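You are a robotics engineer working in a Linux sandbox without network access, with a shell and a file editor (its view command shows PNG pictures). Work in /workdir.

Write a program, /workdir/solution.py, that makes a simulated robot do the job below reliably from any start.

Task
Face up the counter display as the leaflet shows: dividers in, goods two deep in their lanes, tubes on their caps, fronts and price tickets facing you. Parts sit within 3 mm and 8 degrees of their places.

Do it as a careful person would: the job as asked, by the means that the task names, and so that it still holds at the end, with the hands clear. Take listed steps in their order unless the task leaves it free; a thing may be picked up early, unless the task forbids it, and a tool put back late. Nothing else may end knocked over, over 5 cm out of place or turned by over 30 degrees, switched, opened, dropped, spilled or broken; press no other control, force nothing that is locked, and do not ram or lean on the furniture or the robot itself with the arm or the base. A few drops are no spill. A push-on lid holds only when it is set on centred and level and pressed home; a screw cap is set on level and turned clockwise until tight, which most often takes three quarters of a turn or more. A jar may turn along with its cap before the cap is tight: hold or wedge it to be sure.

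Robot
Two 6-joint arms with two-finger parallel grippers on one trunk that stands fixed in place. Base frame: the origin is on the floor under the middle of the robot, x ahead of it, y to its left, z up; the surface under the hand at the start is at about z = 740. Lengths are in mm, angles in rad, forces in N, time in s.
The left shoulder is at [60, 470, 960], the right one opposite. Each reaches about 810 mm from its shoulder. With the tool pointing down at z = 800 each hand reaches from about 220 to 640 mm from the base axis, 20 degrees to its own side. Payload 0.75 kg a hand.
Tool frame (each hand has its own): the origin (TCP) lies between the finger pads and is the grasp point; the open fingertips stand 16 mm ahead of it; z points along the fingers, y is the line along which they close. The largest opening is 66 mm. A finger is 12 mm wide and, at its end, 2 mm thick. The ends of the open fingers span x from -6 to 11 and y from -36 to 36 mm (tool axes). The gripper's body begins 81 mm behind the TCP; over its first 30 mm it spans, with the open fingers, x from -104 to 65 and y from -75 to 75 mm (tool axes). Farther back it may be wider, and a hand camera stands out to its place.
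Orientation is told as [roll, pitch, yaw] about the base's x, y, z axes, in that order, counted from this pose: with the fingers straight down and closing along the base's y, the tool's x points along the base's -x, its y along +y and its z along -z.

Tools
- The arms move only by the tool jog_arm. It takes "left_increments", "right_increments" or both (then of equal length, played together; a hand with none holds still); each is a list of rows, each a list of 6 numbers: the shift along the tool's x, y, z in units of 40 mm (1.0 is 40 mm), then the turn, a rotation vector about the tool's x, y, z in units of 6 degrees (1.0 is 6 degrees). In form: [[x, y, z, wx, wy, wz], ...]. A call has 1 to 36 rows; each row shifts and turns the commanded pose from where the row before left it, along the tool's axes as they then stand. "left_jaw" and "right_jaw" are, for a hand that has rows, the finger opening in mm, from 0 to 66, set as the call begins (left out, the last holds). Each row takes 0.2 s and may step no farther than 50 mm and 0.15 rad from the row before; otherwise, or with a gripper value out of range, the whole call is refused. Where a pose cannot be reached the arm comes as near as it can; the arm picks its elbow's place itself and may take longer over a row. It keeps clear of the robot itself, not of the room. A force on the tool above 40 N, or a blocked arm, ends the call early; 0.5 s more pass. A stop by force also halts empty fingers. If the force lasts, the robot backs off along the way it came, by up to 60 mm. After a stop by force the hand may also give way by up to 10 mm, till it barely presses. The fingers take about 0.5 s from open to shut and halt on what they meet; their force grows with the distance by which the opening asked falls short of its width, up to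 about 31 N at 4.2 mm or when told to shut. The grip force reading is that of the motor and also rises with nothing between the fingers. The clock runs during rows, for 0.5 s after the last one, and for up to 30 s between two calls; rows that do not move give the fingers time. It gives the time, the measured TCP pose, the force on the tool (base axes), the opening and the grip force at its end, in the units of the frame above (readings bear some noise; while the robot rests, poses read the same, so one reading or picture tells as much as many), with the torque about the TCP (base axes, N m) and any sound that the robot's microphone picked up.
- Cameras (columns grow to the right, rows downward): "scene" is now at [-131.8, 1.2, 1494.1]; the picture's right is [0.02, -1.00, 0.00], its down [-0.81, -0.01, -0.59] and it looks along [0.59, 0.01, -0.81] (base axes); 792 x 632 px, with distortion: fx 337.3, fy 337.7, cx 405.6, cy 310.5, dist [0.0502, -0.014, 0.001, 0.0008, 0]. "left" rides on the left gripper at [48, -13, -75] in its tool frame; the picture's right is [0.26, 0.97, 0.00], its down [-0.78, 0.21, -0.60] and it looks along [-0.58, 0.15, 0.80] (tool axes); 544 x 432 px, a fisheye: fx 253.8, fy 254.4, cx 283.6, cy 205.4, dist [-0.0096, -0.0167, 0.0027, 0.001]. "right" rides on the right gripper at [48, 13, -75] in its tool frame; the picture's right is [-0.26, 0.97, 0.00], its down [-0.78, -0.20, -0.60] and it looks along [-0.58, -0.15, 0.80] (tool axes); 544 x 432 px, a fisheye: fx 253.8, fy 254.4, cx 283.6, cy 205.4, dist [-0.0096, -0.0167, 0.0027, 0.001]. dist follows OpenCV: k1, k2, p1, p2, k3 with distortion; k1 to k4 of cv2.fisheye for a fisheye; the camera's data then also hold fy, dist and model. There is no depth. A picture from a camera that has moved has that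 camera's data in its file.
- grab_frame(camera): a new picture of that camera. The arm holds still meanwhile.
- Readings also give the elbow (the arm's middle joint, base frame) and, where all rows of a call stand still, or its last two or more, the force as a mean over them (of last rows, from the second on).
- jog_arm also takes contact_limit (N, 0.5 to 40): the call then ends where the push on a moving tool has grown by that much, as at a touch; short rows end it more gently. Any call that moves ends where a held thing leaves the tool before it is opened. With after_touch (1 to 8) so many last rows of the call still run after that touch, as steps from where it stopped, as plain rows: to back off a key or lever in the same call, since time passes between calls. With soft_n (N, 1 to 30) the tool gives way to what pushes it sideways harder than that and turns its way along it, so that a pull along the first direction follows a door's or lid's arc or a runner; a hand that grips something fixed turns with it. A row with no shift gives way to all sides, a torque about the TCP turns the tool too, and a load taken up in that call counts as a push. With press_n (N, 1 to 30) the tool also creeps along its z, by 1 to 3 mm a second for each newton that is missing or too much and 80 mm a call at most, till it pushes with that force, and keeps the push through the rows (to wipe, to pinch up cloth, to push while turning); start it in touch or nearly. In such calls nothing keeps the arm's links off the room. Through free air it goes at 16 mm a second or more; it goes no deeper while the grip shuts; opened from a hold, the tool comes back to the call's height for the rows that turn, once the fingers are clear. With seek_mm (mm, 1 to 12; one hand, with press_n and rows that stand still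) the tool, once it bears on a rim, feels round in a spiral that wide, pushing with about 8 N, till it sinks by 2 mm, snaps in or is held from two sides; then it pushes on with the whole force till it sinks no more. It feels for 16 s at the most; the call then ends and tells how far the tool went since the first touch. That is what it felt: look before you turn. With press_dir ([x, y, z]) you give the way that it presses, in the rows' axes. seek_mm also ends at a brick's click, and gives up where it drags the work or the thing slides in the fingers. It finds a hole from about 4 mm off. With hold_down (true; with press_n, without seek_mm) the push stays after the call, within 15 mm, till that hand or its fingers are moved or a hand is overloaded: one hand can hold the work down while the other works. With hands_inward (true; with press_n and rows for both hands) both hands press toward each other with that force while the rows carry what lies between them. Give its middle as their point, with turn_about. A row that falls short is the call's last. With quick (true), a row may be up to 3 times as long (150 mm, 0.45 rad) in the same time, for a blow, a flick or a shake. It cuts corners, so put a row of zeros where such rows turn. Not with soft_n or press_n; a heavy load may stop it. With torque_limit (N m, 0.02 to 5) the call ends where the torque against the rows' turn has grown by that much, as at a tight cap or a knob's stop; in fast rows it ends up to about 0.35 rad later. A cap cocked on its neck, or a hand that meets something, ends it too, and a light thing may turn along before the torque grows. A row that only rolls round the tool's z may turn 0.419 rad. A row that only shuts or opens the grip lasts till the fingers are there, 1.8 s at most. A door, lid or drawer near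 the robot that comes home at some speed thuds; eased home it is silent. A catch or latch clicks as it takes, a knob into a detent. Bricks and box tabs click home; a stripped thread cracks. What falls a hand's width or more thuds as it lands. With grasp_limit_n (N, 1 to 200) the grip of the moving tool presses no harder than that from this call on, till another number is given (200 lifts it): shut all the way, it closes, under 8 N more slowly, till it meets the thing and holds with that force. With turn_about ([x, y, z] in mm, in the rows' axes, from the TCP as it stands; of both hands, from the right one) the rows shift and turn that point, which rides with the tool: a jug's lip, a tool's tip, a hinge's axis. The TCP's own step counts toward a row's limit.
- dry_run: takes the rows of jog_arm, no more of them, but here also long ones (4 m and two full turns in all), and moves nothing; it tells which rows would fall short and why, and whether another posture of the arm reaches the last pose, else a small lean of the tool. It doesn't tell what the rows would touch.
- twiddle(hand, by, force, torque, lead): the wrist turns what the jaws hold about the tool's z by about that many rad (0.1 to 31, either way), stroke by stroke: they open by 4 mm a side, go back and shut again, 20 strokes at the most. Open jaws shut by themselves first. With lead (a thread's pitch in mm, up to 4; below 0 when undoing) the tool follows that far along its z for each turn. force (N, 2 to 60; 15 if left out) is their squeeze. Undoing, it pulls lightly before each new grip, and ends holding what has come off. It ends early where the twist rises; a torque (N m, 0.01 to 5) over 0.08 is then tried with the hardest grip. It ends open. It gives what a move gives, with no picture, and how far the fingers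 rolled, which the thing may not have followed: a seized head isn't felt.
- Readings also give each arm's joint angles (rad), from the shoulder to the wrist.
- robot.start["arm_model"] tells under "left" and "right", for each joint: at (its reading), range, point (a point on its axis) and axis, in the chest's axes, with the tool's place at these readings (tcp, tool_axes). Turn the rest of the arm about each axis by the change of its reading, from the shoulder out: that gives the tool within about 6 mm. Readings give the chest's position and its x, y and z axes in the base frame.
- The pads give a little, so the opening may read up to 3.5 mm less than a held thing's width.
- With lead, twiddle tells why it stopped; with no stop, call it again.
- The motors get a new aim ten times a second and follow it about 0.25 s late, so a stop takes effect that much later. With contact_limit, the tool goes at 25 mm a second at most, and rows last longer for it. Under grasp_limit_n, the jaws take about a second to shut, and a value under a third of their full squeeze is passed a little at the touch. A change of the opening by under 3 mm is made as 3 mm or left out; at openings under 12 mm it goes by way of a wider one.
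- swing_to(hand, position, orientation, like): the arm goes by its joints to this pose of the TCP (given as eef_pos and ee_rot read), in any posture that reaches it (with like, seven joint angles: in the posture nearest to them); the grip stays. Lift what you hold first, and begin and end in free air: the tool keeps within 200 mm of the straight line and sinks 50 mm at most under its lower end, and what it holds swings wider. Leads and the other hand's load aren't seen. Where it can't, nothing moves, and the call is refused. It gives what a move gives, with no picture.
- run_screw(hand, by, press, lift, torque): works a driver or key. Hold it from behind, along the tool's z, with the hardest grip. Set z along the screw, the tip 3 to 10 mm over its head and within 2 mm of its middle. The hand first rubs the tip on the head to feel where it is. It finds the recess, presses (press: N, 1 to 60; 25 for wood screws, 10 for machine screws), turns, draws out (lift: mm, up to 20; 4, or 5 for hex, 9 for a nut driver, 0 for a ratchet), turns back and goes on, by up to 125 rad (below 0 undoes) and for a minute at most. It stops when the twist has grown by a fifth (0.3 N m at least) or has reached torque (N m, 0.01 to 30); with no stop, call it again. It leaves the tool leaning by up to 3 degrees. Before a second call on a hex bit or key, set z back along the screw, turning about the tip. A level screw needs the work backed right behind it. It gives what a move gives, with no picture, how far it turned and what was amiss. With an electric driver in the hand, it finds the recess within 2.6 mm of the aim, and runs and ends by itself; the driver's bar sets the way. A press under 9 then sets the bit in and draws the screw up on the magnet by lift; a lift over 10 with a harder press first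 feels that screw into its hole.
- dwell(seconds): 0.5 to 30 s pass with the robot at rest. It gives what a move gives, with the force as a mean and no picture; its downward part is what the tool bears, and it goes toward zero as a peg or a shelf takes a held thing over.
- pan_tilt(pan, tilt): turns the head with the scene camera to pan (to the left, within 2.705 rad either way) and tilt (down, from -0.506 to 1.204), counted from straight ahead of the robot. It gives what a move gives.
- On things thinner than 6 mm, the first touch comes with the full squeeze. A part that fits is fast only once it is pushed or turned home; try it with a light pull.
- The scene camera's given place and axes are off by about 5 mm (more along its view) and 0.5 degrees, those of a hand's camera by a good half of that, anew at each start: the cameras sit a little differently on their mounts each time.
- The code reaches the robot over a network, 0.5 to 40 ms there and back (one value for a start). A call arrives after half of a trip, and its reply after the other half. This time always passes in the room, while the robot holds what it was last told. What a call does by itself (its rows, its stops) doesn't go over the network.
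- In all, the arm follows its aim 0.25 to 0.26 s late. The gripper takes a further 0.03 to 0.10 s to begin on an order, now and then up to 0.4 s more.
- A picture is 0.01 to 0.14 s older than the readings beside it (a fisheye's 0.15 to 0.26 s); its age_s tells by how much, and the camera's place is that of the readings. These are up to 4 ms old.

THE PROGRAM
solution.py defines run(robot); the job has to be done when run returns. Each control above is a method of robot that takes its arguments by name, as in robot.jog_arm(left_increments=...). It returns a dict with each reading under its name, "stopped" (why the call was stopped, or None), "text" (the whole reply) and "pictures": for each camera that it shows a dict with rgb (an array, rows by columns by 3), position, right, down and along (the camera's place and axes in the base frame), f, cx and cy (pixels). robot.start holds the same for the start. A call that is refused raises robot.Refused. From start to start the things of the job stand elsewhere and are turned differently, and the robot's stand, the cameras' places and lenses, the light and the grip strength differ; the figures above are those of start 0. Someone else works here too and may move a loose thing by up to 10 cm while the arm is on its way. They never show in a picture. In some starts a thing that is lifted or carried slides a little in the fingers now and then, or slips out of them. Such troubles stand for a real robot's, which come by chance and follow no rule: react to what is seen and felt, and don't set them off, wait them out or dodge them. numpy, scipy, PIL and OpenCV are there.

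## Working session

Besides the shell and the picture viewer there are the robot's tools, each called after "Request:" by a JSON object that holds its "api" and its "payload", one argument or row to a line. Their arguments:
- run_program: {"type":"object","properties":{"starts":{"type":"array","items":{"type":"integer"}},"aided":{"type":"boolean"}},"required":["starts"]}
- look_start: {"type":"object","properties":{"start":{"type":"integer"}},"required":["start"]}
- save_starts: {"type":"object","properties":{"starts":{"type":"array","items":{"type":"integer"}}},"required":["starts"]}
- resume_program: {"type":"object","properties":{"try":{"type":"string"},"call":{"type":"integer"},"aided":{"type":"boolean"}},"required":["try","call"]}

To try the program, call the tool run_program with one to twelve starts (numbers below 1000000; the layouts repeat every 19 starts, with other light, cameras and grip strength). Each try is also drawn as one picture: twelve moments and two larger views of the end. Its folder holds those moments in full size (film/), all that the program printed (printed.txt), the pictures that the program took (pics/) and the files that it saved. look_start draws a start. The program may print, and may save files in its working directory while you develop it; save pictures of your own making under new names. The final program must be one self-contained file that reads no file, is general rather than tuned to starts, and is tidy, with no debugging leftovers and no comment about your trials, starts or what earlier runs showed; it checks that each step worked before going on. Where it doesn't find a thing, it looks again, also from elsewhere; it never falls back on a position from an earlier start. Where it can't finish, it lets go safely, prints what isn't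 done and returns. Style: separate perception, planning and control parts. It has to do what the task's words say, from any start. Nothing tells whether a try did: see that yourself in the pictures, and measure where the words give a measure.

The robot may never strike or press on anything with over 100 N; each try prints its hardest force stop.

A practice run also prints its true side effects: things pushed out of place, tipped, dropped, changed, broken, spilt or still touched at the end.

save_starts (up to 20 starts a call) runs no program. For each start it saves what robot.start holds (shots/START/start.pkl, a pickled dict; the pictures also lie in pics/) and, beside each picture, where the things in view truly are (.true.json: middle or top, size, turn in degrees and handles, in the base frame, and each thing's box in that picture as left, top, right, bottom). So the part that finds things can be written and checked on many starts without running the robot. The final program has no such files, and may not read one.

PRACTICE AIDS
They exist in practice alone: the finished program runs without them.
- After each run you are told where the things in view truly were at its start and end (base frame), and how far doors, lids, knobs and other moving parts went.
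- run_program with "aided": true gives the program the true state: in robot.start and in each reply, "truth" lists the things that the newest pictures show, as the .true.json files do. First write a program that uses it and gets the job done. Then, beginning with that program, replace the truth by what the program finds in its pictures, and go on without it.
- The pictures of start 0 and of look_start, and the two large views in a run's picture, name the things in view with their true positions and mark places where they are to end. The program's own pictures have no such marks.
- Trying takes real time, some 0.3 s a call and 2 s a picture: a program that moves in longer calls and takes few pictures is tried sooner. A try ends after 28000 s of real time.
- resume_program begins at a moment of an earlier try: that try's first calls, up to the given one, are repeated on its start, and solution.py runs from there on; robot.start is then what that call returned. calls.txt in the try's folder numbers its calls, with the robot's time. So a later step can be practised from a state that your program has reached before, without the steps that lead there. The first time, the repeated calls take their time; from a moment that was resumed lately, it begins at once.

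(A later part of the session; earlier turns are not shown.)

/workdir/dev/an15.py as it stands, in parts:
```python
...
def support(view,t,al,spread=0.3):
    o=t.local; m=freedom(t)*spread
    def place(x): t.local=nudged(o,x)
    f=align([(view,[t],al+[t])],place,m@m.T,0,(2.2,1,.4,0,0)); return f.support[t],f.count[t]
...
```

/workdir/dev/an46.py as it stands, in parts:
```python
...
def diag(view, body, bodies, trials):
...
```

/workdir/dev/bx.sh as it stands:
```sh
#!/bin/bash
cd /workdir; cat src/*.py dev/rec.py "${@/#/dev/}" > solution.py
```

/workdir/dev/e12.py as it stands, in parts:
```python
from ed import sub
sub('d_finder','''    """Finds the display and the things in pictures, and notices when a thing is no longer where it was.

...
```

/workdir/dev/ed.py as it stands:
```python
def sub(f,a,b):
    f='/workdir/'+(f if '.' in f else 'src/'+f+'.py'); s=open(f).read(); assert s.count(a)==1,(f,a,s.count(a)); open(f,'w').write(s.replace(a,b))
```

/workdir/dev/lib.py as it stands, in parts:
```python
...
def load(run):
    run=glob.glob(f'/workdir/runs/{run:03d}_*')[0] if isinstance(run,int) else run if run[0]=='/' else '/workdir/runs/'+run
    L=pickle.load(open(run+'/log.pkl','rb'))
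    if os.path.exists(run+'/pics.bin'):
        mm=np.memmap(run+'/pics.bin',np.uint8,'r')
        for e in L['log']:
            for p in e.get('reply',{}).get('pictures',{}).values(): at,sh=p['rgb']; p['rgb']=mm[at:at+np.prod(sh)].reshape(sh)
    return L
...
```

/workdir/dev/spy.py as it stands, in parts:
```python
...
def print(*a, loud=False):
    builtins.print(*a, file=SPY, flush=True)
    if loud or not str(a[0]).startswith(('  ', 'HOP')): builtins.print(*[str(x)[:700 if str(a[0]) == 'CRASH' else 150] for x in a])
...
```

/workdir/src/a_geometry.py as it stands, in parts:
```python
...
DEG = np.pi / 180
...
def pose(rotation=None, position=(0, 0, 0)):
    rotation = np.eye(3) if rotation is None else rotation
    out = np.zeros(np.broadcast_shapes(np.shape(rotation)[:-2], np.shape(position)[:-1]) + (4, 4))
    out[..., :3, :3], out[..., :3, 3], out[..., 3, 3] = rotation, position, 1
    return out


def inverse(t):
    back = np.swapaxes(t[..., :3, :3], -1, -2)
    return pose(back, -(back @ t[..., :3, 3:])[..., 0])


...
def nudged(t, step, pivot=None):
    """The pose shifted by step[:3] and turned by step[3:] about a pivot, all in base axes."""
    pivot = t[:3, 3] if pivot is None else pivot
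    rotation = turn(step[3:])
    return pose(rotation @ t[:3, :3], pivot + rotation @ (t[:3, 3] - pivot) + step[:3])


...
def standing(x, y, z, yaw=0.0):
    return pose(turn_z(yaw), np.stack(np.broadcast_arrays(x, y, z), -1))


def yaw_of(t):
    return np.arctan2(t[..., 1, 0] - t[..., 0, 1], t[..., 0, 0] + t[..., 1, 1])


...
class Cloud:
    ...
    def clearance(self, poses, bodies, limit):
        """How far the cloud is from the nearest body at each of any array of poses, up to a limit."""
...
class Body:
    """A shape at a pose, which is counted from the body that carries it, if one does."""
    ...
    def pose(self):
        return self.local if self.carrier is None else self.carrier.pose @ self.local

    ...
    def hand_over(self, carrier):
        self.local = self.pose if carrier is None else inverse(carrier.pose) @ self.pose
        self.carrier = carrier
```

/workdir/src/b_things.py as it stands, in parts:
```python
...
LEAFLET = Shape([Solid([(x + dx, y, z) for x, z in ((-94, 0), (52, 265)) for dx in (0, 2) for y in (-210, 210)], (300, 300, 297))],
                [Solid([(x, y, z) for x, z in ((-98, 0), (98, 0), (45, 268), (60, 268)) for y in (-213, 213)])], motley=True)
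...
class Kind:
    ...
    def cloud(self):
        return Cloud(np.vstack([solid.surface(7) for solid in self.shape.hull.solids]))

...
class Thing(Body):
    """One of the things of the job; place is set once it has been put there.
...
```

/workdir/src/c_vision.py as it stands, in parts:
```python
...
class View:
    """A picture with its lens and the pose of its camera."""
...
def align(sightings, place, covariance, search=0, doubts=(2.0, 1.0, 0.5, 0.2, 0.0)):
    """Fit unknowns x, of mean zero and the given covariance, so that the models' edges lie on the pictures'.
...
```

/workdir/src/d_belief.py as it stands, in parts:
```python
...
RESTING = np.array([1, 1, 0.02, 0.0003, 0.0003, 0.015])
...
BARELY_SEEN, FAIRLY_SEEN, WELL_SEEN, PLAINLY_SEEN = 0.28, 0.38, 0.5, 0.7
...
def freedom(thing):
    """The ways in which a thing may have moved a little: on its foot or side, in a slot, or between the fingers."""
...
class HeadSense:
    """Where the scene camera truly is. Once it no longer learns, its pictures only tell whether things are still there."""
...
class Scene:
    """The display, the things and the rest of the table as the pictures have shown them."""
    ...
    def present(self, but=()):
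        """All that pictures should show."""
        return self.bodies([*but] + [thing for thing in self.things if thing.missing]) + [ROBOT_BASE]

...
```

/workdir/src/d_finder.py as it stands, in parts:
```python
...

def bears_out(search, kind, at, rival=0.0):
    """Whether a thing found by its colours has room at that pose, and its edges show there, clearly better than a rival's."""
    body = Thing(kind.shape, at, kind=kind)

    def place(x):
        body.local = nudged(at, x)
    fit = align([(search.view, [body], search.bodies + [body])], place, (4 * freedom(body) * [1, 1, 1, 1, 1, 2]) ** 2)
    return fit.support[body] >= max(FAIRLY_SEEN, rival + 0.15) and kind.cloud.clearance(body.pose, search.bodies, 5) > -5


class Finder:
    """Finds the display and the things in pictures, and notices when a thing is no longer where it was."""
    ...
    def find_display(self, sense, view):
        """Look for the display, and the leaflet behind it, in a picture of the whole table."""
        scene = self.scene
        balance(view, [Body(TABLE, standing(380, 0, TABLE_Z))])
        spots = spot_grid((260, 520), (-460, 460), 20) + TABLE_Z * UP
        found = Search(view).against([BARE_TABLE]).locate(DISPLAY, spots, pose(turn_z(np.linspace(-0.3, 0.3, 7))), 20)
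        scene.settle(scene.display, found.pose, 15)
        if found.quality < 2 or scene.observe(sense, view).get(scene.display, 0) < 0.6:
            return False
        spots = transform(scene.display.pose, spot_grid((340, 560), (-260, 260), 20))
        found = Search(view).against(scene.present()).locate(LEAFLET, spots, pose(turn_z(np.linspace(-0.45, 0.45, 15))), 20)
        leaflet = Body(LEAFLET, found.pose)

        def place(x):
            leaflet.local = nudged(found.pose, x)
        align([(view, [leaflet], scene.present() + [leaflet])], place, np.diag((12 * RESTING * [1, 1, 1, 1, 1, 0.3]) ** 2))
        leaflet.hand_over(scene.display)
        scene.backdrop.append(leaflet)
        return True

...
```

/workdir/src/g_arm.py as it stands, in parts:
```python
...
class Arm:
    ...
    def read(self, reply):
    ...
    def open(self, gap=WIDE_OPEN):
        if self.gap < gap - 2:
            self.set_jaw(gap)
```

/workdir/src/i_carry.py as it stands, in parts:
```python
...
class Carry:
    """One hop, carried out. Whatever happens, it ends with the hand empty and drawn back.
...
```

```bash
cd /workdir && ls shots | head -30 | tr '\n' ' '; python - <<'EOF'
import json,glob
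for f in sorted(glob.glob('/workdir/shots/7/pics/*.true.json')): print(f,{t['name'] for t in json.load(open(f))['things']})
EOF
ls runs | tr '\n' ' '; ls runs/*/log.pkl | wc -l; cat dev/truth.py
```

```text
0 1 10 11 12 13 14 15 16 17 18 2 3 4 5 6 7 8 9 /workdir/shots/7/pics/000_left.true.json {'blue price ticket', 'white price ticket', 'orange tube', 'green serum box', 'green price ticket', 'white tube', 'orange price ticket', 'lane divider', 'navy tube'}
/workdir/shots/7/pics/000_right.true.json {'blue price ticket', 'white price ticket', 'orange tube', 'green serum box', 'green price ticket', 'white tube', 'orange price ticket', 'lane divider', 'navy tube'}
/workdir/shots/7/pics/000_scene.true.json {'blue price ticket', 'white price ticket', 'orange tube', 'green serum box', 'green price ticket', 'white tube', 'orange price ticket', 'lane divider', 'navy tube'}
002_start11 003_start7 004_start18 005_start0 006_start2 007_start2 008_start2 009_start2 010_start2 011_start2 012_start2 013_start2 014_start0 014_start1 014_start2 014_start3 014_start4 014_start5 014_start6 014_start7 014_start8 014_start9 015_start0 015_start2 015_start3 016_start0 017_start0 017_start2 017_start3 017_start4 017_start5 018_start0 018_start2 018_start3 018_start4 018_start5 019_start0 019_start2 019_start3 019_start4 019_start5 020_start1 020_start3 020_start4 020_start5 020_start6 021_start26 021_start27 021_start28 021_start29 021_start30 022_start31 022_start32 022_start33 022_start34 022_start35 022_start36 022_start37 022_start38 022_start40 022_start45 023_start34 024_start53 024_start54 024_start55 024_start56 024_start58 024_start59 024_start60 024_start61 025_start1 025_start12 025_start15 025_start2 025_start3 025_start5 025_start7 025_start9 026_start1 026_start12 026_start15 026_start2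 026_start5 026_start7 026_start9 027_start62 027_start63 027_start64 027_start65 027_start66 027_start67 027_start68 027_start69 028_start70 028_start71 028_start72 028_start73 028_start74 028_start75 028_start76 028_start77 029_start71 029_start73 029_start76 029_start77 030_start78 030_start79 030_start80 030_start81 030_start82 030_start83 030_start84 030_start85 031_start81 032_start81 033_start81 034_start86 034_start87 034_start88 034_start89 034_start90 034_start91 034_start92 034_start93 035_start100 035_start101 035_start94 035_start95 035_start96 035_start97 035_start98 035_start99 036_start91 037_start98 038_start94 039_start102 039_start103 039_start104 039_start105 039_start106 039_start107 039_start108 039_start109 040_start201 040_start204 040_start209 040_start214 98


KINDS = {k.name: k for k in (DIVIDER,) + GOODS + TICKETS}
def true_pose(t):
    return standing(*t['centre'][:2], t['foot_top_z'][0] if 'foot_top_z' in t else t['centre'][2] - t['size'][2] / 2, (t['yaw'] + 90) * DEG)
def fill_from_truth(scene, truth, rng, noise=1.0):
    b = [t for t in truth if t['name'] == 'blue price ticket'][0]['centre']
    scene.display.local = standing(b[0], 50 * round((b[1] - 42.5) / 50), 740); scene.belief.reset(scene.display, 2 * RESTING * [1, 1, 1, 1, 1, .1])
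    scene.backdrop = scene.backdrop[:1]; scene.things = []
    for t in truth:
        if t['name'] == 'leaflet':
            scene.backdrop.append(Body(LEAFLET, true_pose(t)))
        elif t['name'] in KINDS:
            k = KINDS[t['name']]; scene.things.append(Thing(k.shape, pose(), kind=k, confirmed=True, facing=np.array([1e4,0]))); scene.settle(scene.things[-1], nudged(true_pose(t), rng.normal(size=6) * RESTING * noise), 2.5)
```

```bash
cd /workdir && cat > dev/an49.py <<'EOF'
import sys; exec(open('/workdir/dev/lib.py').read())
def view_of(f):
    p=json.load(open(f[:-4]+'.json')); p['rgb']=cv2.imread(f)[:,:,::-1]; return View(p)
cases={}
for d in sorted(glob.glob('/workdir/runs/0[234]*_start*')):
    s=int(d.split('start')[1]); f=sorted(x for x in glob.glob(d+'/pics/0[01]*_scene.png') if '000_' not in x)
    if f: cases[s]=f[0]
part=int(sys.argv[1])
def fit_leaflet(view,scene,start):
    leaflet=Body(LEAFLET,start)
    def place(x): leaflet.local=nudged(start,x)
    fit=align([(view,[leaflet],scene.present()+[leaflet])],place,np.diag((12*RESTING*[1,1,1,1,1,0.3])**2))
    return fit.support[leaflet],fit.count[leaflet],leaflet.local
for s in sorted([s for s in cases if s%19%2==part],key=lambda s:s%19):
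    sc=Scene(); v=view_of(cases[s]); head=HeadSense(v,sc.belief); t0=time.time(); ok=Finder(sc).find_display(head,v)
    if not ok: print(s,'no display'); continue
    lf=sc.backdrop.pop(); t1=time.time()
    r=[fit_leaflet(v,sc,lf.pose@pose(None,(dx,0,0))) for dx in (0,-50,-25,25,50,75)]
    b=max(r,key=lambda x:x[0]); bl=inverse(sc.display.pose)@b[2]
    print('%2d %3d now %4.0f %4.0f %3.0f s%.2f | best %4.0f %4.0f %3.0f s%.2f n%d'%(s%19,s,*lf.local[:2,3],yaw_of(lf.local)/DEG,r[0][0],*bl[:2,3],yaw_of(bl)/DEG,b[0],b[1]),'%.1f %.1f'%(t1-t0,time.time()-t1),flush=True)
EOF
export OMP_NUM_THREADS=1 OPENBLAS_NUM_THREADS=1; (timeout 150 python dev/an49.py 0 > /tmp/a1.txt 2>&1 & timeout 150 python dev/an49.py 1 > /tmp/a2.txt 2>&1; wait); paste /tmp/a1.txt /tmp/a2.txt
```

```text
 0  38 now  413   61   2 s1.00 | best  383   59  11 s1.00 n93 0.7 0.1	 1   1 now  482    4   3 s0.95 | best  482    4   2 s0.95 n114 0.7 0.1
 0  76 now  383   59  12 s1.00 | best  382   59  11 s1.00 n97 0.6 0.1	 1  58 now  479    3   3 s0.96 | best  479    3   3 s0.96 n127 0.7 0.1
 0  95 now  384   60  12 s1.00 | best  384   59  12 s1.00 n109 0.7 0.1	 1  77 now  482    3   2 s0.95 | best  482    3   2 s0.95 n112 0.7 0.1
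 0 209 now  383   59  12 s1.00 | best  383   59  12 s1.00 n104 0.7 0.1	 1  96 now  480    2   3 s0.94 | best  479    2   2 s0.94 n102 0.6 0.1
 2  40 now  436  -17  13 s0.98 | best  436  -17  13 s0.98 n129 0.7 0.1	 3   3 now  467   18   4 s0.95 | best  467   18   4 s0.95 n107 0.6 0.1
 2  59 now  433  -18  13 s0.98 | best  433  -18  13 s0.98 n113 0.6 0.1	 3  60 now  464   20   3 s0.95 | best  464   20   3 s0.95 n126 0.6 0.1
 2   2 now  436  -18  13 s0.98 | best  436  -18  13 s0.98 n134 0.7 0.1	 3  79 now  466   18   4 s0.95 | best  466   18   4 s0.95 n145 0.7 0.1
 2  78 now  436  -17  13 s0.97 | best  436  -18  13 s0.97 n145 0.7 0.1	 3  98 now  464   19   4 s0.94 | best  464   19   3 s0.95 n139 0.7 0.1
 2  97 now  435  -17  13 s0.97 | best  436  -17  13 s0.97 n139 0.6 0.1	 5   5 now  436   29   1 s0.96 | best  436   29   1 s0.96 n111 0.7 0.1
 4   4 now  448   19  -7 s1.00 | best  448   19  -7 s1.00 n151 0.7 0.1	 5  62 now  435   30   1 s0.96 | best  435   30   0 s0.96 n98 0.6 0.1
 4  61 now  449   19  -7 s1.00 | best  449   19  -7 s1.00 n134 0.7 0.1	 5  81 now  404   26  12 s0.39 | best  434   29   2 s0.95 n88 0.6 0.1
 4  80 now  446   19  -8 s1.00 | best  447   19  -8 s1.00 n120 0.6 0.1	 5 100 now  424   27   5 s0.96 | best  436   29   1 s0.96 n112 0.7 0.1
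 4  99 now  447   19  -8 s1.00 | best  447   19  -8 s1.00 n135 0.6 0.1	 5 214 now  378   25   2 s0.45 | best  433   28   1 s0.96 n104 0.6 0.1
 6   6 now  447   47  10 s1.00 | best  448   47  10 s1.00 n147 0.6 0.1	 7  26 now  485  -37  -0 s0.95 | best  484  -37  -0 s0.95 n130 0.6 0.1
 6  63 now  444   47  10 s1.00 | best  444   47  10 s1.00 n120 0.5 0.1	 7  45 now  485  -36  -1 s0.96 | best  485  -36  -1 s0.97 n130 0.6 0.1
 6  82 now  446   47  10 s1.00 | best  446   47  10 s1.00 n115 0.5 0.1	 7   7 now  486  -37  -1 s0.95 | best  486  -38  -1 s0.95 n127 0.5 0.1
 6 101 now  446   47  11 s1.00 | best  446   47  10 s1.00 n148 0.6 0.1	 7  64 now  487  -37  -1 s0.95 | best  486  -38  -1 s0.95 n143 0.5 0.1
 8  27 now  486    6  -2 s0.94 | best  486    6  -2 s0.94 n141 0.6 0.1	 7  83 now  484  -37  -0 s0.93 | best  484  -37  -0 s0.94 n142 0.5 0.1
 8  65 now  485    8  -2 s0.94 | best  485    8  -2 s0.95 n131 0.5 0.1	 7 102 now  486  -36  -1 s0.95 | best  486  -36  -1 s0.95 n125 0.5 0.1
 8  84 now  467    1   6 s0.48 | best  485    7  -1 s0.97 n116 0.5 0.1	 9  28 now  494  -66   4 s0.94 | best  494  -66   4 s0.96 n140 0.5 0.1
 8 103 now  484    6  -1 s0.94 | best  484    6  -2 s0.94 n112 0.5 0.1	 9   9 now  491  -67   3 s0.97 | best  492  -67   3 s0.97 n136 0.6 0.1
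10  29 now  383    5   9 s1.00 | best  383    4  10 s1.00 n89 0.5 0.1	 9  66 now  493  -66   4 s0.93 | best  493  -67   4 s0.93 n141 0.6 0.1
10  67 now  383    4  10 s1.00 | best  383    4  10 s1.00 n94 0.6 0.1	 9  85 now  495  -67   3 s0.97 | best  495  -67   3 s0.97 n125 0.6 0.1
10  86 now  382    5  10 s1.00 | best  381    5  10 s1.00 n88 0.6 0.1	 9 104 now  493  -67   4 s0.95 | best  493  -67   4 s0.96 n140 0.6 0.1
10 105 now  382    5  10 s1.00 | best  382    5  10 s1.00 n105 0.6 0.1	11  30 now  504   11   1 s1.00 | best  504   11   1 s1.00 n134 0.7 0.1
12  31 now  449  -87  -1 s0.99 | best  449  -87  -1 s0.99 n109 0.7 0.1	11  68 now  502   10   1 s1.00 | best  502   10   1 s1.00 n114 0.7 0.1
12  12 now  451  -87  -1 s0.99 | best  450  -88  -1 s0.99 n128 0.7 0.1	11  87 now  502   10   2 s1.00 | best  502   11   1 s1.00 n126 0.7 0.1
12  69 now  469  -93 -15 s0.24 | best  452  -88  -2 s0.91 n96 0.6 0.1	11 106 now  500   11   2 s1.00 | best  500   11   1 s1.00 n123 0.7 0.1
12  88 now  451  -88  -1 s0.98 | best  451  -88  -1 s0.98 n131 0.7 0.1	11 201 now  498   11   1 s1.00 | best  498   11   1 s1.00 n115 0.6 0.1
12 107 now  452  -88  -0 s0.99 | best  451  -88  -1 s0.99 n104 0.7 0.1	13  32 now  372  -64  -3 s0.95 | best  372  -63  -4 s0.95 n116 0.7 0.1
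14  33 now  496  -75  -3 s0.91 | best  496  -75  -3 s0.93 n107 0.7 0.1	13  70 now  372  -63  -4 s0.92 | best  372  -63  -4 s0.92 n93 0.6 0.1
14  71 now  492  -77  -2 s0.98 | best  492  -77  -2 s0.98 n127 0.7 0.1	13  89 now  374  -64  -3 s0.95 | best  374  -64  -3 s0.95 n110 0.7 0.1
14  90 now  492  -78  -2 s0.99 | best  492  -78  -2 s0.99 n116 0.7 0.1	13 108 now  374  -64  -4 s0.95 | best  373  -64  -3 s0.95 n98 0.6 0.1
14 109 now  491  -79  -2 s1.00 | best  491  -78  -2 s1.00 n95 0.7 0.1	15  34 now  440   28   5 s0.97 | best  441   28   5 s0.98 n111 0.6 0.1
14 204 now  492  -77  -3 s0.99 | best  492  -77  -2 s0.99 n123 0.7 0.1	15  53 now  443   28   5 s0.98 | best  443   28   5 s0.98 n112 0.7 0.1
16  35 now  404  -27  11 s0.99 | best  404  -27  11 s0.99 n120 0.7 0.1	15  15 now  441   28   5 s0.98 | best  441   29   5 s0.98 n101 0.6 0.1
16  54 now  405  -26  11 s1.00 | best  405  -26  11 s1.00 n106 0.7 0.1	15  72 now  439   28   5 s0.95 | best  439   28   5 s0.96 n121 0.7 0.1
16  73 now  405  -26  11 s1.00 | best  405  -26  11 s1.00 n89 0.6 0.1	15  91 now  443   28   6 s0.99 | best  442   28   6 s0.99 n102 0.6 0.1
16  92 now  406  -26  12 s0.98 | best  406  -26  12 s0.98 n100 0.6 0.1	17  36 now  393  -51 -18 s1.00 | best  393  -51 -18 s1.00 n125 0.7 0.1
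18  37 now  455    5  -4 s0.97 | best  455    5  -5 s0.98 n118 0.6 0.1	17  55 now  393  -51 -18 s1.00 | best  393  -51 -18 s1.00 n150 0.7 0.1
18  56 now  454    6  -4 s0.98 | best  453    6  -5 s0.98 n133 0.7 0.1	17  74 now  391  -50 -18 s1.00 | best  391  -50 -18 s1.00 n128 0.7 0.1
18  75 now  454    6  -5 s0.98 | best  454    6  -5 s0.98 n105 0.7 0.1	17  93 now  412  -56 -11 s1.00 | best  393  -51 -18 s1.00 n137 0.7 0.1
18  94 now  455    5  -4 s0.97 | best  455    5  -4 s0.97 n137 0.7 0.1	
```

```bash
cd /workdir && cat > /tmp/e3.py <<'EOF'
from ed import sub
sub('d_finder','''def bears_out(search, kind, at, rival=0.0):
    """Whether a thing found by its colours has room at that pose, and its edges show there, clearly better than a rival's."""
    body = Thing(kind.shape, at, kind=kind)

    def place(x):
        body.local = nudged(at, x)
    fit = align([(search.view, [body], search.bodies + [body])], place, (4 * freedom(body) * [1, 1, 1, 1, 1, 2]) ** 2)
    return fit.support[body] >= max(FAIRLY_SEEN, rival + 0.15) and kind.cloud.clearance(body.pose, search.bodies, 5) > -5
''','''def fit_alone(view, body, around, covariance):
    """Move a body to where its edges lie best on those of a picture; gives how well they do."""
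    start = body.local

    def place(x):
        body.local = nudged(start, x)
    return align([(view, [body], around + [body])], place, covariance).support[body]


def bears_out(search, kind, at, rival=0.0):
    """Whether a thing found by its colours has room at that pose, and its edges show there, clearly better than a rival's."""
    body = Thing(kind.shape, at, kind=kind)
    support = fit_alone(search.view, body, search.bodies, (4 * freedom(body) * [1, 1, 1, 1, 1, 2]) ** 2)
    return support >= max(FAIRLY_SEEN, rival + 0.15) and kind.cloud.clearance(body.pose, search.bodies, 5) > -5
''')
sub('d_finder','''        leaflet = Body(LEAFLET, found.pose)

        def place(x):
            leaflet.local = nudged(found.pose, x)
        align([(view, [leaflet], scene.present() + [leaflet])], place, np.diag((12 * RESTING * [1, 1, 1, 1, 1, 0.3]) ** 2))
        leaflet.hand_over(scene.display)
''','''        trials = [Body(LEAFLET, found.pose @ standing(x, 0, 0, yaw)) for x in range(-50, 76, 25) for yaw in (-0.15, 0, 0.15)]
        covariance = np.diag((12 * RESTING * [1, 1, 1, 1, 1, 0.3]) ** 2)
        leaflet = max(trials, key=lambda trial: fit_alone(view, trial, scene.present(), covariance))
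        leaflet.hand_over(scene.display)
''')
EOF
PYTHONPATH=dev python /tmp/e3.py; export OMP_NUM_THREADS=1 OPENBLAS_NUM_THREADS=1; (timeout 150 python dev/an49.py 0 > /tmp/a1.txt 2>&1 & timeout 150 python dev/an49.py 1 > /tmp/a2.txt 2>&1; wait); paste <(cut -c1-32 /tmp/a1.txt) <(cut -c1-32 /tmp/a2.txt)
```

```text
 0  38 now  383   59  11 s1.00 |	 1   1 now  482    4   3 s0.98 |
 0  76 now  382   59  11 s1.00 |	 1  58 now  479    3   3 s0.96 |
 0  95 now  384   59  11 s1.00 |	 1  77 now  482    3   3 s0.98 |
 0 209 now  383   59  11 s1.00 |	 1  96 now  479    2   3 s0.95 |
 2  40 now  436  -17  13 s0.98 |	 3   3 now  467   19   3 s0.95 |
 2  59 now  433  -18  13 s0.98 |	 3  60 now  464   20   3 s0.95 |
 2   2 now  435  -18  13 s0.98 |	 3  79 now  466   19   4 s0.95 |
 2  78 now  436  -17  13 s0.97 |	 3  98 now  464   19   3 s0.95 |
 2  97 now  435  -17  13 s0.97 |	 5   5 now  436   29   1 s0.96 |
 4   4 now  448   18  -7 s1.00 |	 5  62 now  435   30   1 s0.96 |
 4  61 now  448   19  -7 s1.00 |	 5  81 now  435   29   1 s0.95 |
 4  80 now  447   19  -8 s1.00 |	 5 100 now  436   29   1 s0.95 |
 4  99 now  447   19  -8 s1.00 |	 5 214 now  434   28   1 s0.96 |
 6   6 now  447   48  10 s1.00 |	 7  26 now  484  -37  -1 s0.95 |
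 6  63 now  444   47  10 s1.00 |	 7  45 now  485  -36  -1 s0.96 |
 6  82 now  446   47  10 s1.00 |	 7   7 now  486  -37  -1 s0.95 |
 6 101 now  446   47  11 s1.00 |	 7  64 now  486  -37  -1 s0.95 |
 8  27 now  486    6  -2 s0.95 |	 7  83 now  484  -37   0 s0.94 |
 8  65 now  485    8  -2 s0.95 |	 7 102 now  487  -36  -1 s0.95 |
 8  84 now  485    7  -1 s0.96 |	 9  28 now  494  -67   4 s0.96 |
 8 103 now  484    6  -1 s0.96 |	 9   9 now  491  -67   3 s0.98 |
10  29 now  383    5  10 s1.00 |	 9  66 now  493  -66   4 s0.94 |
10  67 now  383    4  10 s1.00 |	 9  85 now  495  -67   3 s0.97 |
10  86 now  381    5  10 s1.00 |	 9 104 now  493  -67   3 s0.97 |
10 105 now  382    5  10 s1.00 |	11  30 now  504   11   1 s1.00 |
12  31 now  449  -88  -1 s0.99 |	11  68 now  502   10   1 s1.00 |
12  12 now  451  -87  -1 s0.99 |	11  87 now  502   10   1 s1.00 |
12  69 now  452  -87  -1 s0.97 |	11 106 now  500   11   1 s1.00 |
12  88 now  451  -88  -0 s0.98 |	11 201 now  498   11   1 s1.00 |
12 107 now  451  -89  -1 s0.99 |	13  32 now  372  -64  -3 s0.95 |
14  33 now  496  -76  -2 s0.93 |	13  70 now  372  -64  -3 s0.92 |
14  71 now  492  -77  -3 s0.98 |	13  89 now  374  -64  -3 s0.95 |
14  90 now  492  -78  -2 s0.98 |	13 108 now  373  -64  -4 s0.95 |
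14 109 now  492  -78  -3 s1.00 |	15  34 now  440   28   5 s1.00 |
14 204 now  493  -77  -2 s0.99 |	15  53 now  443   28   5 s0.98 |
16  35 now  405  -27  11 s0.99 |	15  15 now  441   28   6 s1.00 |
16  54 now  405  -26  11 s1.00 |	15  72 now  439   28   5 s0.95 |
16  73 now  405  -27  11 s1.00 |	15  91 now  443   28   6 s0.99 |
16  92 now  406  -26  12 s0.98 |	17  36 now  393  -51 -18 s1.00 |
18  37 now  455    5  -5 s0.98 |	17  55 now  393  -51 -18 s1.00 |
18  56 now  454    6  -4 s0.98 |	17  74 now  391  -50 -18 s1.00 |
18  75 now  454    6  -5 s0.98 |	17  93 now  393  -51 -18 s1.00 |
18  94 now  455    5  -4 s0.98 |	
```

```bash
cd /workdir && cat > dev/testB.py <<'EOF'


TOLERANCES = (0.6,) + TOLERANCES[1:]
STEPS = [1, 2, 3]
_shift = Carry.shift
def shift(c):
    print('  SHIFT'); _shift(c)
Carry.shift = shift
EOF
bash dev/bx.sh spy.py testB.py
```

```text
(no output)
```

Request:
{"api": "run_program", "payload": {
  "starts": [214,216],
  "aided": true
}}

```text
start 214: the program ran to its end; ended at 3004 s after 1377 calls; force stops 0; side effects: none; picture: runs/041_start214/film.png
truly, at the start (base frame, mm): lane divider middle [351.0, 35.0, 767.0], turned -171.0 degrees; lane divider middle [344.0, -185.0, 767.0], turned -136.0 degrees; lane divider middle [368.0, -503.0, 767.0], turned 27.0 degrees; orange tube middle [413.0, 144.0, 835.0], turned 36.0 degrees; orange tube middle [687.0, -306.0, 835.0], turned -177.0 degrees; orange price ticket middle [408.0, -278.0, 770.0], turned -90.0 degrees; navy tube middle [643.0, -427.0, 840.0], turned 64.0 degrees; navy tube middle [491.0, 245.0, 840.0], turned 29.0 degrees; blue price ticket middle [408.0, -108.0, 770.0], turned -90.0 degrees; white tube middle [633.0, 128.0, 825.0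], turned 42.0 degrees; white tube middle [524.0, -562.0, 825.0], turned 122.0 degrees; white price ticket middle [408.0, -23.0, 770.0], turned -90.0 degrees; green serum box middle [473.0, -438.0, 807.0], turned 119.0 degrees; green serum box middle [506.0, 337.0, 807.0], turned -129.0 degrees; green price ticket middle [408.0, -193.0, 770.0], turned -90.0 degrees
truly, at the end (base frame, mm): lane divider middle [576.0, -70.0, 787.0], turned 90.0 degrees; lane divider middle [575.0, -230.0, 787.0], turned -90.0 degrees; lane divider middle [575.0, -149.0, 787.0], turned 90.0 degrees; orange tube middle [602.0, -30.0, 865.0], turned -89.0 degrees; orange tube middle [544.0, -31.0, 865.0], turned -91.0 degrees; orange price ticket middle [408.0, -278.0, 770.0], turned -90.0 degrees; navy tube middle [600.0, -110.0, 870.0], turned -88.0 degrees; navy tube middle [544.0, -111.0, 870.0], turned -90.0 degrees; blue price ticket middle [408.0, -108.0, 770.0], turned -90.0 degrees; white tube middle [544.0, -190.0, 855.0], turned -90.0 degrees; white tube middle [601.0, -189.0, 855.0], turned -91.0 degrees; white price ticket middle [408.0, -23.0, 770.0], turned -90.0 degrees; green serum box middle [602.0, -270.0, 837.0], turned -90.0 degrees; green serum box middle [544.0, -271.0, 837.0], turned -90.0 degrees; green price ticket middle [408.0, -193.0, 770.0], turned -90.0 degrees
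STOPPED 484 jog_arm stopped in row 7 (right hand): the held thing left the tool; the commanded pose is now the measured one
Trying anew, for the right arm was stopped: stopped in row 7 (right hand): the held thing left the tool; the commanded pose is now the measured one.
Trying anew, for the left arm finds no free way.
The display is faced up.
END calls 1377 hops 37 t 3004 real 2930 cpu 645 MB 319

start 216: the program ran to its end; ended at 2041 s after 886 calls; force stops 0; side effects: none; picture: runs/041_start216/film.png
truly, at the start (base frame, mm): lane divider middle [407.0, -48.0, 767.0], turned -170.0 degrees; lane divider middle [305.0, -153.0, 767.0], turned -1.0 degrees; lane divider middle [308.0, -427.0, 767.0], turned 4.0 degrees; orange tube middle [420.0, 177.0, 835.0], turned -123.0 degrees; orange tube middle [667.0, -560.0, 835.0], turned 36.0 degrees; orange price ticket middle [358.0, -428.0, 770.0], turned -90.0 degrees; navy tube middle [618.0, -336.0, 840.0], turned 8.0 degrees; navy tube middle [574.0, 149.0, 840.0], turned -134.0 degrees; blue price ticket middle [358.0, -258.0, 770.0], turned -90.0 degrees; white tube middle [316.0, -34.0, 825.0], turned 61.0 degrees; white tube middle [447.0, -568.0, 825.0], turned -34.0 degrees; white price ticket middle [358.0, -173.0, 770.0], turned -90.0 degrees; green serum box middle [669.0, -418.0, 807.0], turned 80.0 degrees; green serum box middle [604.0, -5.0, 807.0], turned -122.0 degrees; green price ticket middle [358.0, -343.0, 770.0], turned -90.0 degrees
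truly, at the end (base frame, mm): lane divider middle [526.0, -380.0, 787.0], turned 90.0 degrees; lane divider middle [525.0, -220.0, 787.0], turned 90.0 degrees; lane divider middle [525.0, -300.0, 787.0], turned 90.0 degrees; orange tube middle [550.0, -180.0, 865.0], turned -89.0 degrees; orange tube middle [494.0, -180.0, 865.0], turned -89.0 degrees; orange price ticket middle [358.0, -428.0, 770.0], turned -90.0 degrees; navy tube middle [551.0, -259.0, 870.0], turned -89.0 degrees; navy tube middle [494.0, -260.0, 870.0], turned -90.0 degrees; blue price ticket middle [358.0, -258.0, 770.0], turned -90.0 degrees; white tube middle [493.0, -339.0, 855.0], turned -90.0 degrees; white tube middle [549.0, -339.0, 855.0], turned -88.0 degrees; white price ticket middle [358.0, -173.0, 770.0], turned -90.0 degrees; green serum box middle [494.0, -420.0, 837.0], turned -90.0 degrees; green serum box middle [552.0, -419.0, 837.0], turned -90.0 degrees; green price ticket middle [358.0, -343.0, 770.0], turned -90.0 degrees
Trying anew, for the right hand is held up by something.
The display is faced up.
END calls 886 hops 24 t 2041 real 1906 cpu 416 MB 302
```

```bash
cd /workdir; for r in 039 035 034 030 022; do for d in runs/${r}_*; do echo "$d $(stat -c %y $d/pics/000_scene.png | cut -c12-19) $(stat -c %y $d/$(ls -t $d | head -1) | cut -c12-19) $(wc -l < $d/calls.txt) $(grep -h END $d/printed.txt | cut -c1-60)"; done; done; for s in 214 216; do echo "=== $s"; grep -E "^HOP|SHIFT|PLACED|CHECK|TROUBLE" runs/041_start$s/spy.txt | cut -c1-135; done
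```

```text
runs/039_start102 00:00:00 16:17:03 987 
runs/039_start103 00:00:00 16:12:57 936 
runs/039_start104 00:00:00 16:24:18 1309 
runs/039_start105 00:00:00 16:15:57 1062 
runs/039_start106 00:00:00 16:16:52 1069 
runs/039_start107 00:00:00 16:10:09 876 
runs/039_start108 00:00:00 16:17:26 1089 
runs/039_start109 00:00:00 16:20:36 1193 
runs/035_start100 00:00:00 14:32:14 1081 
runs/035_start101 00:00:00 14:30:40 968 
runs/035_start94 00:00:00 14:32:15 1009 
runs/035_start95 00:00:00 14:30:21 971 
runs/035_start96 00:00:00 14:28:01 899 
runs/035_start97 00:00:00 14:25:52 839 
runs/035_start98 00:00:00 14:30:02 947 
runs/035_start99 00:00:00 14:36:15 1162 
runs/034_start86 00:00:00 13:41:12 977 
runs/034_start87 00:00:00 13:45:28 1050 
runs/034_start88 00:00:00 13:40:38 822 
runs/034_start89 00:00:00 13:49:41 1148 
runs/034_start90 00:00:00 13:49:06 1141 
runs/034_start91 00:00:00 13:48:08 1117 
runs/034_start92 00:00:00 13:47:42 1106 
runs/034_start93 00:00:00 13:37:22 876 
runs/030_start78 00:00:00 11:24:00 935 
runs/030_start79 00:00:00 11:24:04 914 
runs/030_start80 00:00:00 11:26:11 977 
runs/030_start81 00:00:00 11:26:59 935 
runs/030_start82 00:00:00 11:30:05 1057 
runs/030_start83 00:00:00 11:28:12 1008 
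runs/030_start84 00:00:00 11:24:24 934 
runs/030_start85 00:00:00 11:28:09 996 
runs/022_start31 00:00:00 05:32:56 1127 END calls 1127 hops 25 t 2460 real 2927 cpu 570
runs/022_start32 00:00:00 05:26:43 927 END calls 927 hops 24 t 2116 real 2537 cpu 463
runs/022_start33 00:00:00 05:27:38 981 END calls 981 hops 23 t 2253 real 2641 cpu 488
runs/022_start34 00:00:00 05:26:52 965 END calls 965 hops 22 t 2171 real 2523 cpu 426
runs/022_start35 00:00:00 04:54:07 252 
runs/022_start36 00:00:00 05:14:08 678 
runs/022_start37 00:00:00 05:08:50 535 
runs/022_start38 00:00:00 05:27:14 915 END calls 915 hops 24 t 2162 real 2539 cpu 457
runs/022_start40 00:00:00 05:00:48 363 
runs/022_start45 00:00:00 05:27:09 899 END calls 899 hops 23 t 2149 real 2574 cpu 507
=== 214
HOP #30 t=86 lane divider       [ 349. -185.] -> groove 3         ( 168  -80  180) r h 47 tilt 15 az 180 lift 30 tw 0 lean 0 cost 2.8
  PLACED believed -1.1 0.8 -0.5 0/1 true -1.0 0.0 -0.5 0/0
HOP #66 t=160 lane divider       [ 375. -503.] -> groove 2         ( 168   -0    0) r h 47 tilt 42 az   0 lift 30 tw 0 lean 0 cost 2.4
  PLACED believed -0.4 1.0 -0.5 0/0 true -1.0 1.0 -0.5 0/0
HOP #124 t=264 lane divider       [355.  35.] -> groove 1         ( 168   80  180) r h 47 tilt 20 az   0 lift 30 tw 0 lean 0 cost 3.5
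  PLACED believed 0.0 1.1 -0.7 0/0 true 0.0 0.0 -0.5 0/0
  CHECK step 1 True
HOP #202 t=414 green serum box    [ 479. -437.] -> back of lane 4   ( 194 -120    0) r h116 tilt 12 az   0 lift 30 tw 0 lean 0 cost 12.
  PLACED believed -2.4 -1.4 -0.0 0/0 true -3.7 -1.0 -0.5 0/0
HOP #263 t=535 green serum box    [ 604. -270.] -> back of lane 4   ( 194 -120    0) r h116 tilt 25 az   0 lift 30 tw 0 lean 0 cost 1.1
  SHIFT
  PLACED believed 2.2 -0.0 -0.0 0/0 true 1.3 0.0 -0.5 0/0
HOP #299 t=606 green serum box    [ 609. -268.] -> back of lane 4   ( 194 -120    0) r h116 tilt 25 az   0 lift 30 tw 0 lean 0 cost 1.1
  SHIFT
  PLACED believed 0.4 0.4 -0.0 -0/0 true 0.3 0.0 -0.5 0/0
HOP #330 t=666 white tube         [ 529. -562.] -> spot             (  87 -313  -14) r h171 tilt  0 az  90 lift 30 tw 0 lean 0 cost 17.
HOP #353 t=730 white tube         [ 501. -462.] -> back of lane 3   ( 194  -40    0) r h 92 tilt 68 az 150 lift 30 tw 0 lean 0 cost 11.
  PLACED believed 1.1 -0.7 -0.0 0/0 true 0.7 -1.0 0.0 0/0
HOP #384 t=792 white tube         [ 608. -189.] -> back of lane 3   ( 194  -40    0) r h 92 tilt 68 az 150 lift 56 tw 0 lean 0 cost 2.4
  SHIFT
  PLACED believed -1.4 2.5 -0.1 1/0 true -1.3 3.0 0.0 -1/0
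HOP #413 t=852 white tube         [ 605. -186.] -> back of lane 3   ( 194  -40    0) r h 92 tilt 68 az 150 lift 56 tw 0 lean 0 cost 2.4
  SHIFT
  PLACED believed 0.9 0.7 -0.0 -2/0 true 0.7 1.0 0.0 -1/0
HOP #442 t=908 orange tube        [416. 146.] -> spot             ( -60  249   74) l h191 tilt 12 az  90 lift 30 tw 0 lean 0 cost 16.0
HOP #470 t=974 orange tube        [351.  99.] -> back of lane 1   ( 194  120    0) r h 92 tilt 68 az  15 lift 30 tw 0 lean 0 cost 10.2
  TROUBLE #486 the right arm was stopped: stopped in row 7 (right hand): the held thing left the tool; the commanded pose is now the me
HOP #501 t=1057 orange tube        [478. 168.] -> spot             ( -68  269 -168) l h 12 tilt 110 az   0 lift 30 tw 0 lean 94 cost 17
HOP #529 t=1114 orange tube        [345. 115.] -> spot             ( -39  309   93) l h 72 tilt 76 az   0 lift 30 tw 0 lean 0 cost 8.2
  TROUBLE #559 the left arm finds no free way
HOP #559 t=1194 orange tube        [344. 115.] -> spot             (  82  307 -153) l h 72 tilt 76 az 170 lift 30 tw 0 lean 0 cost 10.1
HOP #592 t=1274 orange tube        [494. 158.] -> spot             ( -60  249   74) l h 92 tilt 56 az  15 lift 30 tw 0 lean 0 cost 16.5
HOP #622 t=1346 orange tube        [351. 100.] -> back of lane 1   ( 194  120    0) r h 92 tilt 68 az  15 lift 30 tw 0 lean 0 cost 10.2
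  PLACED believed 0.7 0.0 -0.0 -3/0 true 1.7 -0.0 0.0 -1/0
HOP #659 t=1433 orange tube        [607. -28.] -> back of lane 1   ( 194  120    0) r h 92 tilt 68 az  15 lift 56 tw 0 lean 0 cost 4.1
  SHIFT
  PLACED believed 0.7 -0.1 -0.0 -0/0 true 1.7 0.0 0.0 1/0
HOP #688 t=1483 navy tube          [ 648. -424.] -> spot             ( 174 -303   76) r h 92 tilt 62 az  75 lift 30 tw 0 lean 0 cost 18
HOP #713 t=1551 navy tube          [ 588. -452.] -> back of lane 2   ( 194   40    0) r h 80 tilt 62 az   0 lift 30 tw 0 lean 0 cost 13
  PLACED believed 0.3 0.6 -0.0 -1/0 true 0.7 1.0 0.0 1/0
HOP #745 t=1625 navy tube          [ 606. -108.] -> back of lane 2   ( 194   40    0) r h 80 tilt 62 az   0 lift 30 tw 0 lean 0 cost 17
  SHIFT
  PLACED believed 1.8 0.0 -0.0 0/0 true 2.7 0.0 0.0 2/0
HOP #770 t=1671 navy tube          [ 608. -108.] -> back of lane 2   ( 194   40    0) r h 80 tilt 62 az   0 lift 30 tw 0 lean 0 cost 18
  SHIFT
  PLACED believed -0.3 -0.3 -0.0 0/0 true -0.3 0.0 0.0 2/0
  CHECK step 2 True
HOP #806 t=1746 green serum box    [509. 339.] -> spot             ( -15  274   44) l h116 tilt 12 az  90 lift 30 tw 0 lean 0 cost 12.6
HOP #837 t=1820 green serum box    [396. 125.] -> front of lane 4  ( 137 -120    0) r h116 tilt 74 az   0 lift 30 tw 0 lean 0 cost 6.6
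  PLACED believed -0.5 1.6 -0.0 -0/0 true -0.8 2.0 -0.5 0/0
HOP #880 t=1911 green serum box    [ 549. -267.] -> front of lane 4  ( 137 -120    0) r h116 tilt 25 az   0 lift 30 tw 0 lean 0 cost 1.
  SHIFT
  PLACED believed 1.1 -1.8 -0.0 0/0 true 0.2 -2.0 -0.5 0/0
HOP #916 t=1982 green serum box    [ 551. -270.] -> front of lane 4  ( 137 -120    0) r h116 tilt 25 az   0 lift 30 tw 0 lean 0 cost 1.
  SHIFT
  PLACED believed 0.2 -0.6 -0.0 0/0 true -0.8 -1.0 -0.5 0/0
HOP #960 t=2057 navy tube          [486. 260.] -> spot             ( -33  269   87) l h 92 tilt 68 az 180 lift 30 tw 0 lean 0 cost 13.2
HOP #993 t=2137 navy tube          [377. 120.] -> front of lane 2  ( 137   40    0) r h 92 tilt 56 az   0 lift 30 tw 0 lean 0 cost 7.8
  PLACED believed -1.7 0.2 -0.0 -2/0 true -1.4 -0.0 0.0 -1/0
HOP #1030 t=2223 navy tube          [ 548. -108.] -> front of lane 2  ( 137   40    0) r h 92 tilt 62 az   0 lift 30 tw 0 lean 0 cost 0
  SHIFT
  PLACED believed 3.3 1.1 -0.0 0/0 true 3.6 1.0 0.0 1/0
HOP #1062 t=2287 navy tube          [ 553. -107.] -> front of lane 2  ( 137   40    0) r h 92 tilt 62 az   0 lift 30 tw 0 lean 0 cost 0
  SHIFT
  PLACED believed 3.9 -0.1 -0.0 0/0 true 4.6 0.0 0.0 0/0
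HOP #1091 t=2342 navy tube          [ 553. -108.] -> front of lane 2  ( 137   40    0) r h 92 tilt 62 az   0 lift 30 tw 0 lean 0 cost 0
  SHIFT
  PLACED believed -0.2 -1.1 0.0 -1/0 true 0.6 -1.0 0.0 0/0
HOP #1133 t=2416 white tube         [637. 132.] -> spot             ( -72  103   51) l h 92 tilt 68 az 180 lift 30 tw 0 lean 0 cost 13.
HOP #1164 t=2494 white tube         [339. -45.] -> front of lane 3  ( 137  -40    0) r h171 tilt 25 az  90 lift 30 tw 0 lean 0 cost 7.1
  PLACED believed 1.3 0.1 -0.0 0/0 true 0.6 0.0 0.0 0/0
HOP #1211 t=2597 white tube         [ 551. -188.] -> front of lane 3  ( 137  -40    0) r h171 tilt 25 az  90 lift 30 tw 0 lean 0 cost 2
  SHIFT
  PLACED believed 0.4 -0.3 -0.0 -0/0 true 0.6 0.0 0.0 0/0
HOP #1247 t=2672 orange tube        [ 693. -305.] -> spot             ( -65  128  -97) r h186 tilt 38 az  90 lift 112 tw 0 lean 0 cost 
HOP #1281 t=2765 orange tube        [347. -22.] -> front of lane 1  ( 137  120    0) l h 92 tilt 62 az 150 lift 30 tw 0 lean 0 cost 5.3
  PLACED believed 1.2 -0.6 0.0 1/0 true 1.6 -1.0 0.0 1/0
HOP #1328 t=2871 orange tube        [550. -29.] -> front of lane 1  ( 137  120    0) l h 92 tilt 62 az 150 lift 30 tw 0 lean 0 cost 6.4
  SHIFT
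  PLACED believed 0.0 -0.8 -0.0 1/0 true 0.6 -1.0 0.0 -1/0
  CHECK step 3 True
=== 216
HOP #33 t=88 lane divider       [ 300. -154.] -> groove 1         ( 168   80    0) r h 47 tilt  0 az 180 lift 30 tw 0 lean 0 cost 2.2
  PLACED believed -0.7 0.9 -0.8 -0/0 true -1.0 0.0 -0.5 0/0
HOP #68 t=155 lane divider       [ 304. -428.] -> groove 2         ( 168    0    0) r h 47 tilt 30 az   0 lift 30 tw 0 lean 0 cost 2.8
  PLACED believed -0.5 0.6 -1.1 -0/1 true -1.0 0.0 -0.5 0/0
HOP #103 t=225 lane divider       [401. -48.] -> groove 3         ( 168  -80  180) r h 47 tilt 20 az   0 lift 30 tw 0 lean 0 cost 3.5
  PLACED believed -0.0 -0.0 -0.1 -0/0 true 0.0 0.0 -0.5 0/0
  CHECK step 1 True
HOP #135 t=295 green serum box    [600.  -4.] -> back of lane 4   ( 194 -120    0) r h116 tilt 50 az  90 lift 30 tw 0 lean 0 cost 7.9
  TROUBLE #176 the right hand is held up by something
HOP #176 t=389 green serum box    [600.  -3.] -> back of lane 4   ( 194 -120    0) r h116 tilt 50 az  90 lift 30 tw 0 lean 0 cost 8.8
  PLACED believed -0.1 -1.3 -0.0 -0/0 true -0.7 -1.0 -0.5 0/0
HOP #213 t=477 green serum box    [ 547. -422.] -> back of lane 4   ( 194 -120    0) r h116 tilt  0 az  90 lift 30 tw 0 lean 0 cost 1.1
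  SHIFT
  PLACED believed 0.8 0.8 -0.1 0/0 true 0.3 1.0 -0.5 0/0
HOP #240 t=532 white tube         [ 444. -568.] -> back of lane 3   ( 194  -40    0) r h 92 tilt 56 az 150 lift 30 tw 0 lean 0 cost 11.
  PLACED believed 1.1 0.9 -0.1 3/0 true 0.7 1.1 0.0 5/0
HOP #282 t=630 white tube         [ 548. -339.] -> back of lane 3   ( 194  -40    0) r h 92 tilt 56 az 150 lift 56 tw 0 lean 0 cost 4.8
  SHIFT
  PLACED believed -0.8 0.8 -0.1 1/0 true -1.3 1.0 0.0 2/0
HOP #311 t=698 navy tube          [ 614. -335.] -> spot             (  85  265  115) r h201 tilt 25 az  90 lift 112 tw 0 lean 0 cost 14
HOP #341 t=795 navy tube          [436. -39.] -> back of lane 2   ( 194   40    0) r h 92 tilt 56 az 150 lift 30 tw 0 lean 0 cost 8.1
  PLACED believed -1.9 0.5 -0.0 1/0 true -2.3 1.0 0.0 1/0
HOP #382 t=882 navy tube          [ 545. -260.] -> back of lane 2   ( 194   40    0) r h 92 tilt 56 az 150 lift 56 tw 0 lean 0 cost 6.1
  SHIFT
  PLACED believed 0.7 0.8 -0.1 1/0 true 0.7 1.0 0.0 1/0
HOP #410 t=935 orange tube        [415. 177.] -> spot             (  51  396  150) l h191 tilt  0 az  90 lift 30 tw 0 lean 0 cost 9.8
HOP #442 t=1035 orange tube        [403.  96.] -> back of lane 1   ( 194  120    0) r h 92 tilt 62 az 135 lift 30 tw 0 lean 0 cost 4.1
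  PLACED believed -0.2 0.8 -0.0 -0/0 true -0.3 1.0 0.0 1/0
HOP #479 t=1122 orange tube        [ 546. -180.] -> back of lane 1   ( 194  120    0) r h 92 tilt 62 az 135 lift 30 tw 0 lean 0 cost 3.
  SHIFT
  PLACED believed -1.4 0.8 -0.0 2/0 true -1.3 1.0 0.0 2/0
  CHECK step 2 False
HOP #517 t=1205 orange tube        [ 545. -180.] -> back of lane 1   ( 194  120    0) r h 92 tilt 62 az 135 lift 30 tw 0 lean 0 cost 3.
  SHIFT
  PLACED believed -0.2 1.7 -0.0 1/0 true -0.3 2.0 0.0 2/0
  CHECK step 2 False
HOP #562 t=1294 orange tube        [ 546. -178.] -> back of lane 1   ( 194  120    0) r h 92 tilt 62 az 135 lift 30 tw 0 lean 0 cost 3.
  SHIFT
  PLACED believed -0.0 -0.3 -0.0 1/0 true -0.3 0.0 0.0 1/0
  CHECK step 2 True
HOP #612 t=1396 green serum box    [ 665. -419.] -> spot             ( -70   84  178) r h116 tilt 12 az   0 lift 30 tw 0 lean 0 cost 10
HOP #642 t=1471 green serum box    [ 282. -217.] -> front of lane 4  ( 137 -120    0) r h116 tilt  0 az 180 lift 30 tw 0 lean 0 cost 4.
  PLACED believed 0.1 -0.2 0.0 -0/0 true -0.8 0.0 -0.5 0/0
HOP #672 t=1547 white tube         [310. -34.] -> front of lane 3  ( 137  -40    0) r h171 tilt  0 az  90 lift 30 tw 0 lean 0 cost 4.1
  PLACED believed -0.1 0.5 0.0 1/0 true -0.4 1.0 0.0 0/0
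HOP #701 t=1610 orange tube        [ 663. -560.] -> spot             (  93  229   81) r h 92 tilt 62 az  75 lift 30 tw 0 lean 0 cost 9.
HOP #734 t=1697 orange tube        [445. -73.] -> front of lane 1  ( 137  120    0) r h 92 tilt 56 az   0 lift 30 tw 0 lean 0 cost 2.9
  PLACED believed -1.3 0.5 -0.0 -1/0 true -0.4 0.0 0.0 1/0
HOP #769 t=1774 orange tube        [ 488. -180.] -> front of lane 1  ( 137  120    0) r h 92 tilt 62 az   0 lift 30 tw 0 lean 0 cost 0.
  SHIFT
  PLACED believed 0.1 -0.1 -0.0 -0/0 true 0.6 0.0 0.0 1/0
HOP #796 t=1827 navy tube          [570. 148.] -> spot             ( -25  292  -83) l h 92 tilt 68 az 165 lift 30 tw 0 lean 0 cost 7.8
HOP #827 t=1902 navy tube          [329. -10.] -> front of lane 2  ( 137   40    0) r h201 tilt 12 az  90 lift 30 tw 0 lean 0 cost 3.0
  PLACED believed 0.3 -0.2 -0.0 -1/0 true 0.6 0.0 0.0 0/0
  CHECK step 3 True
```

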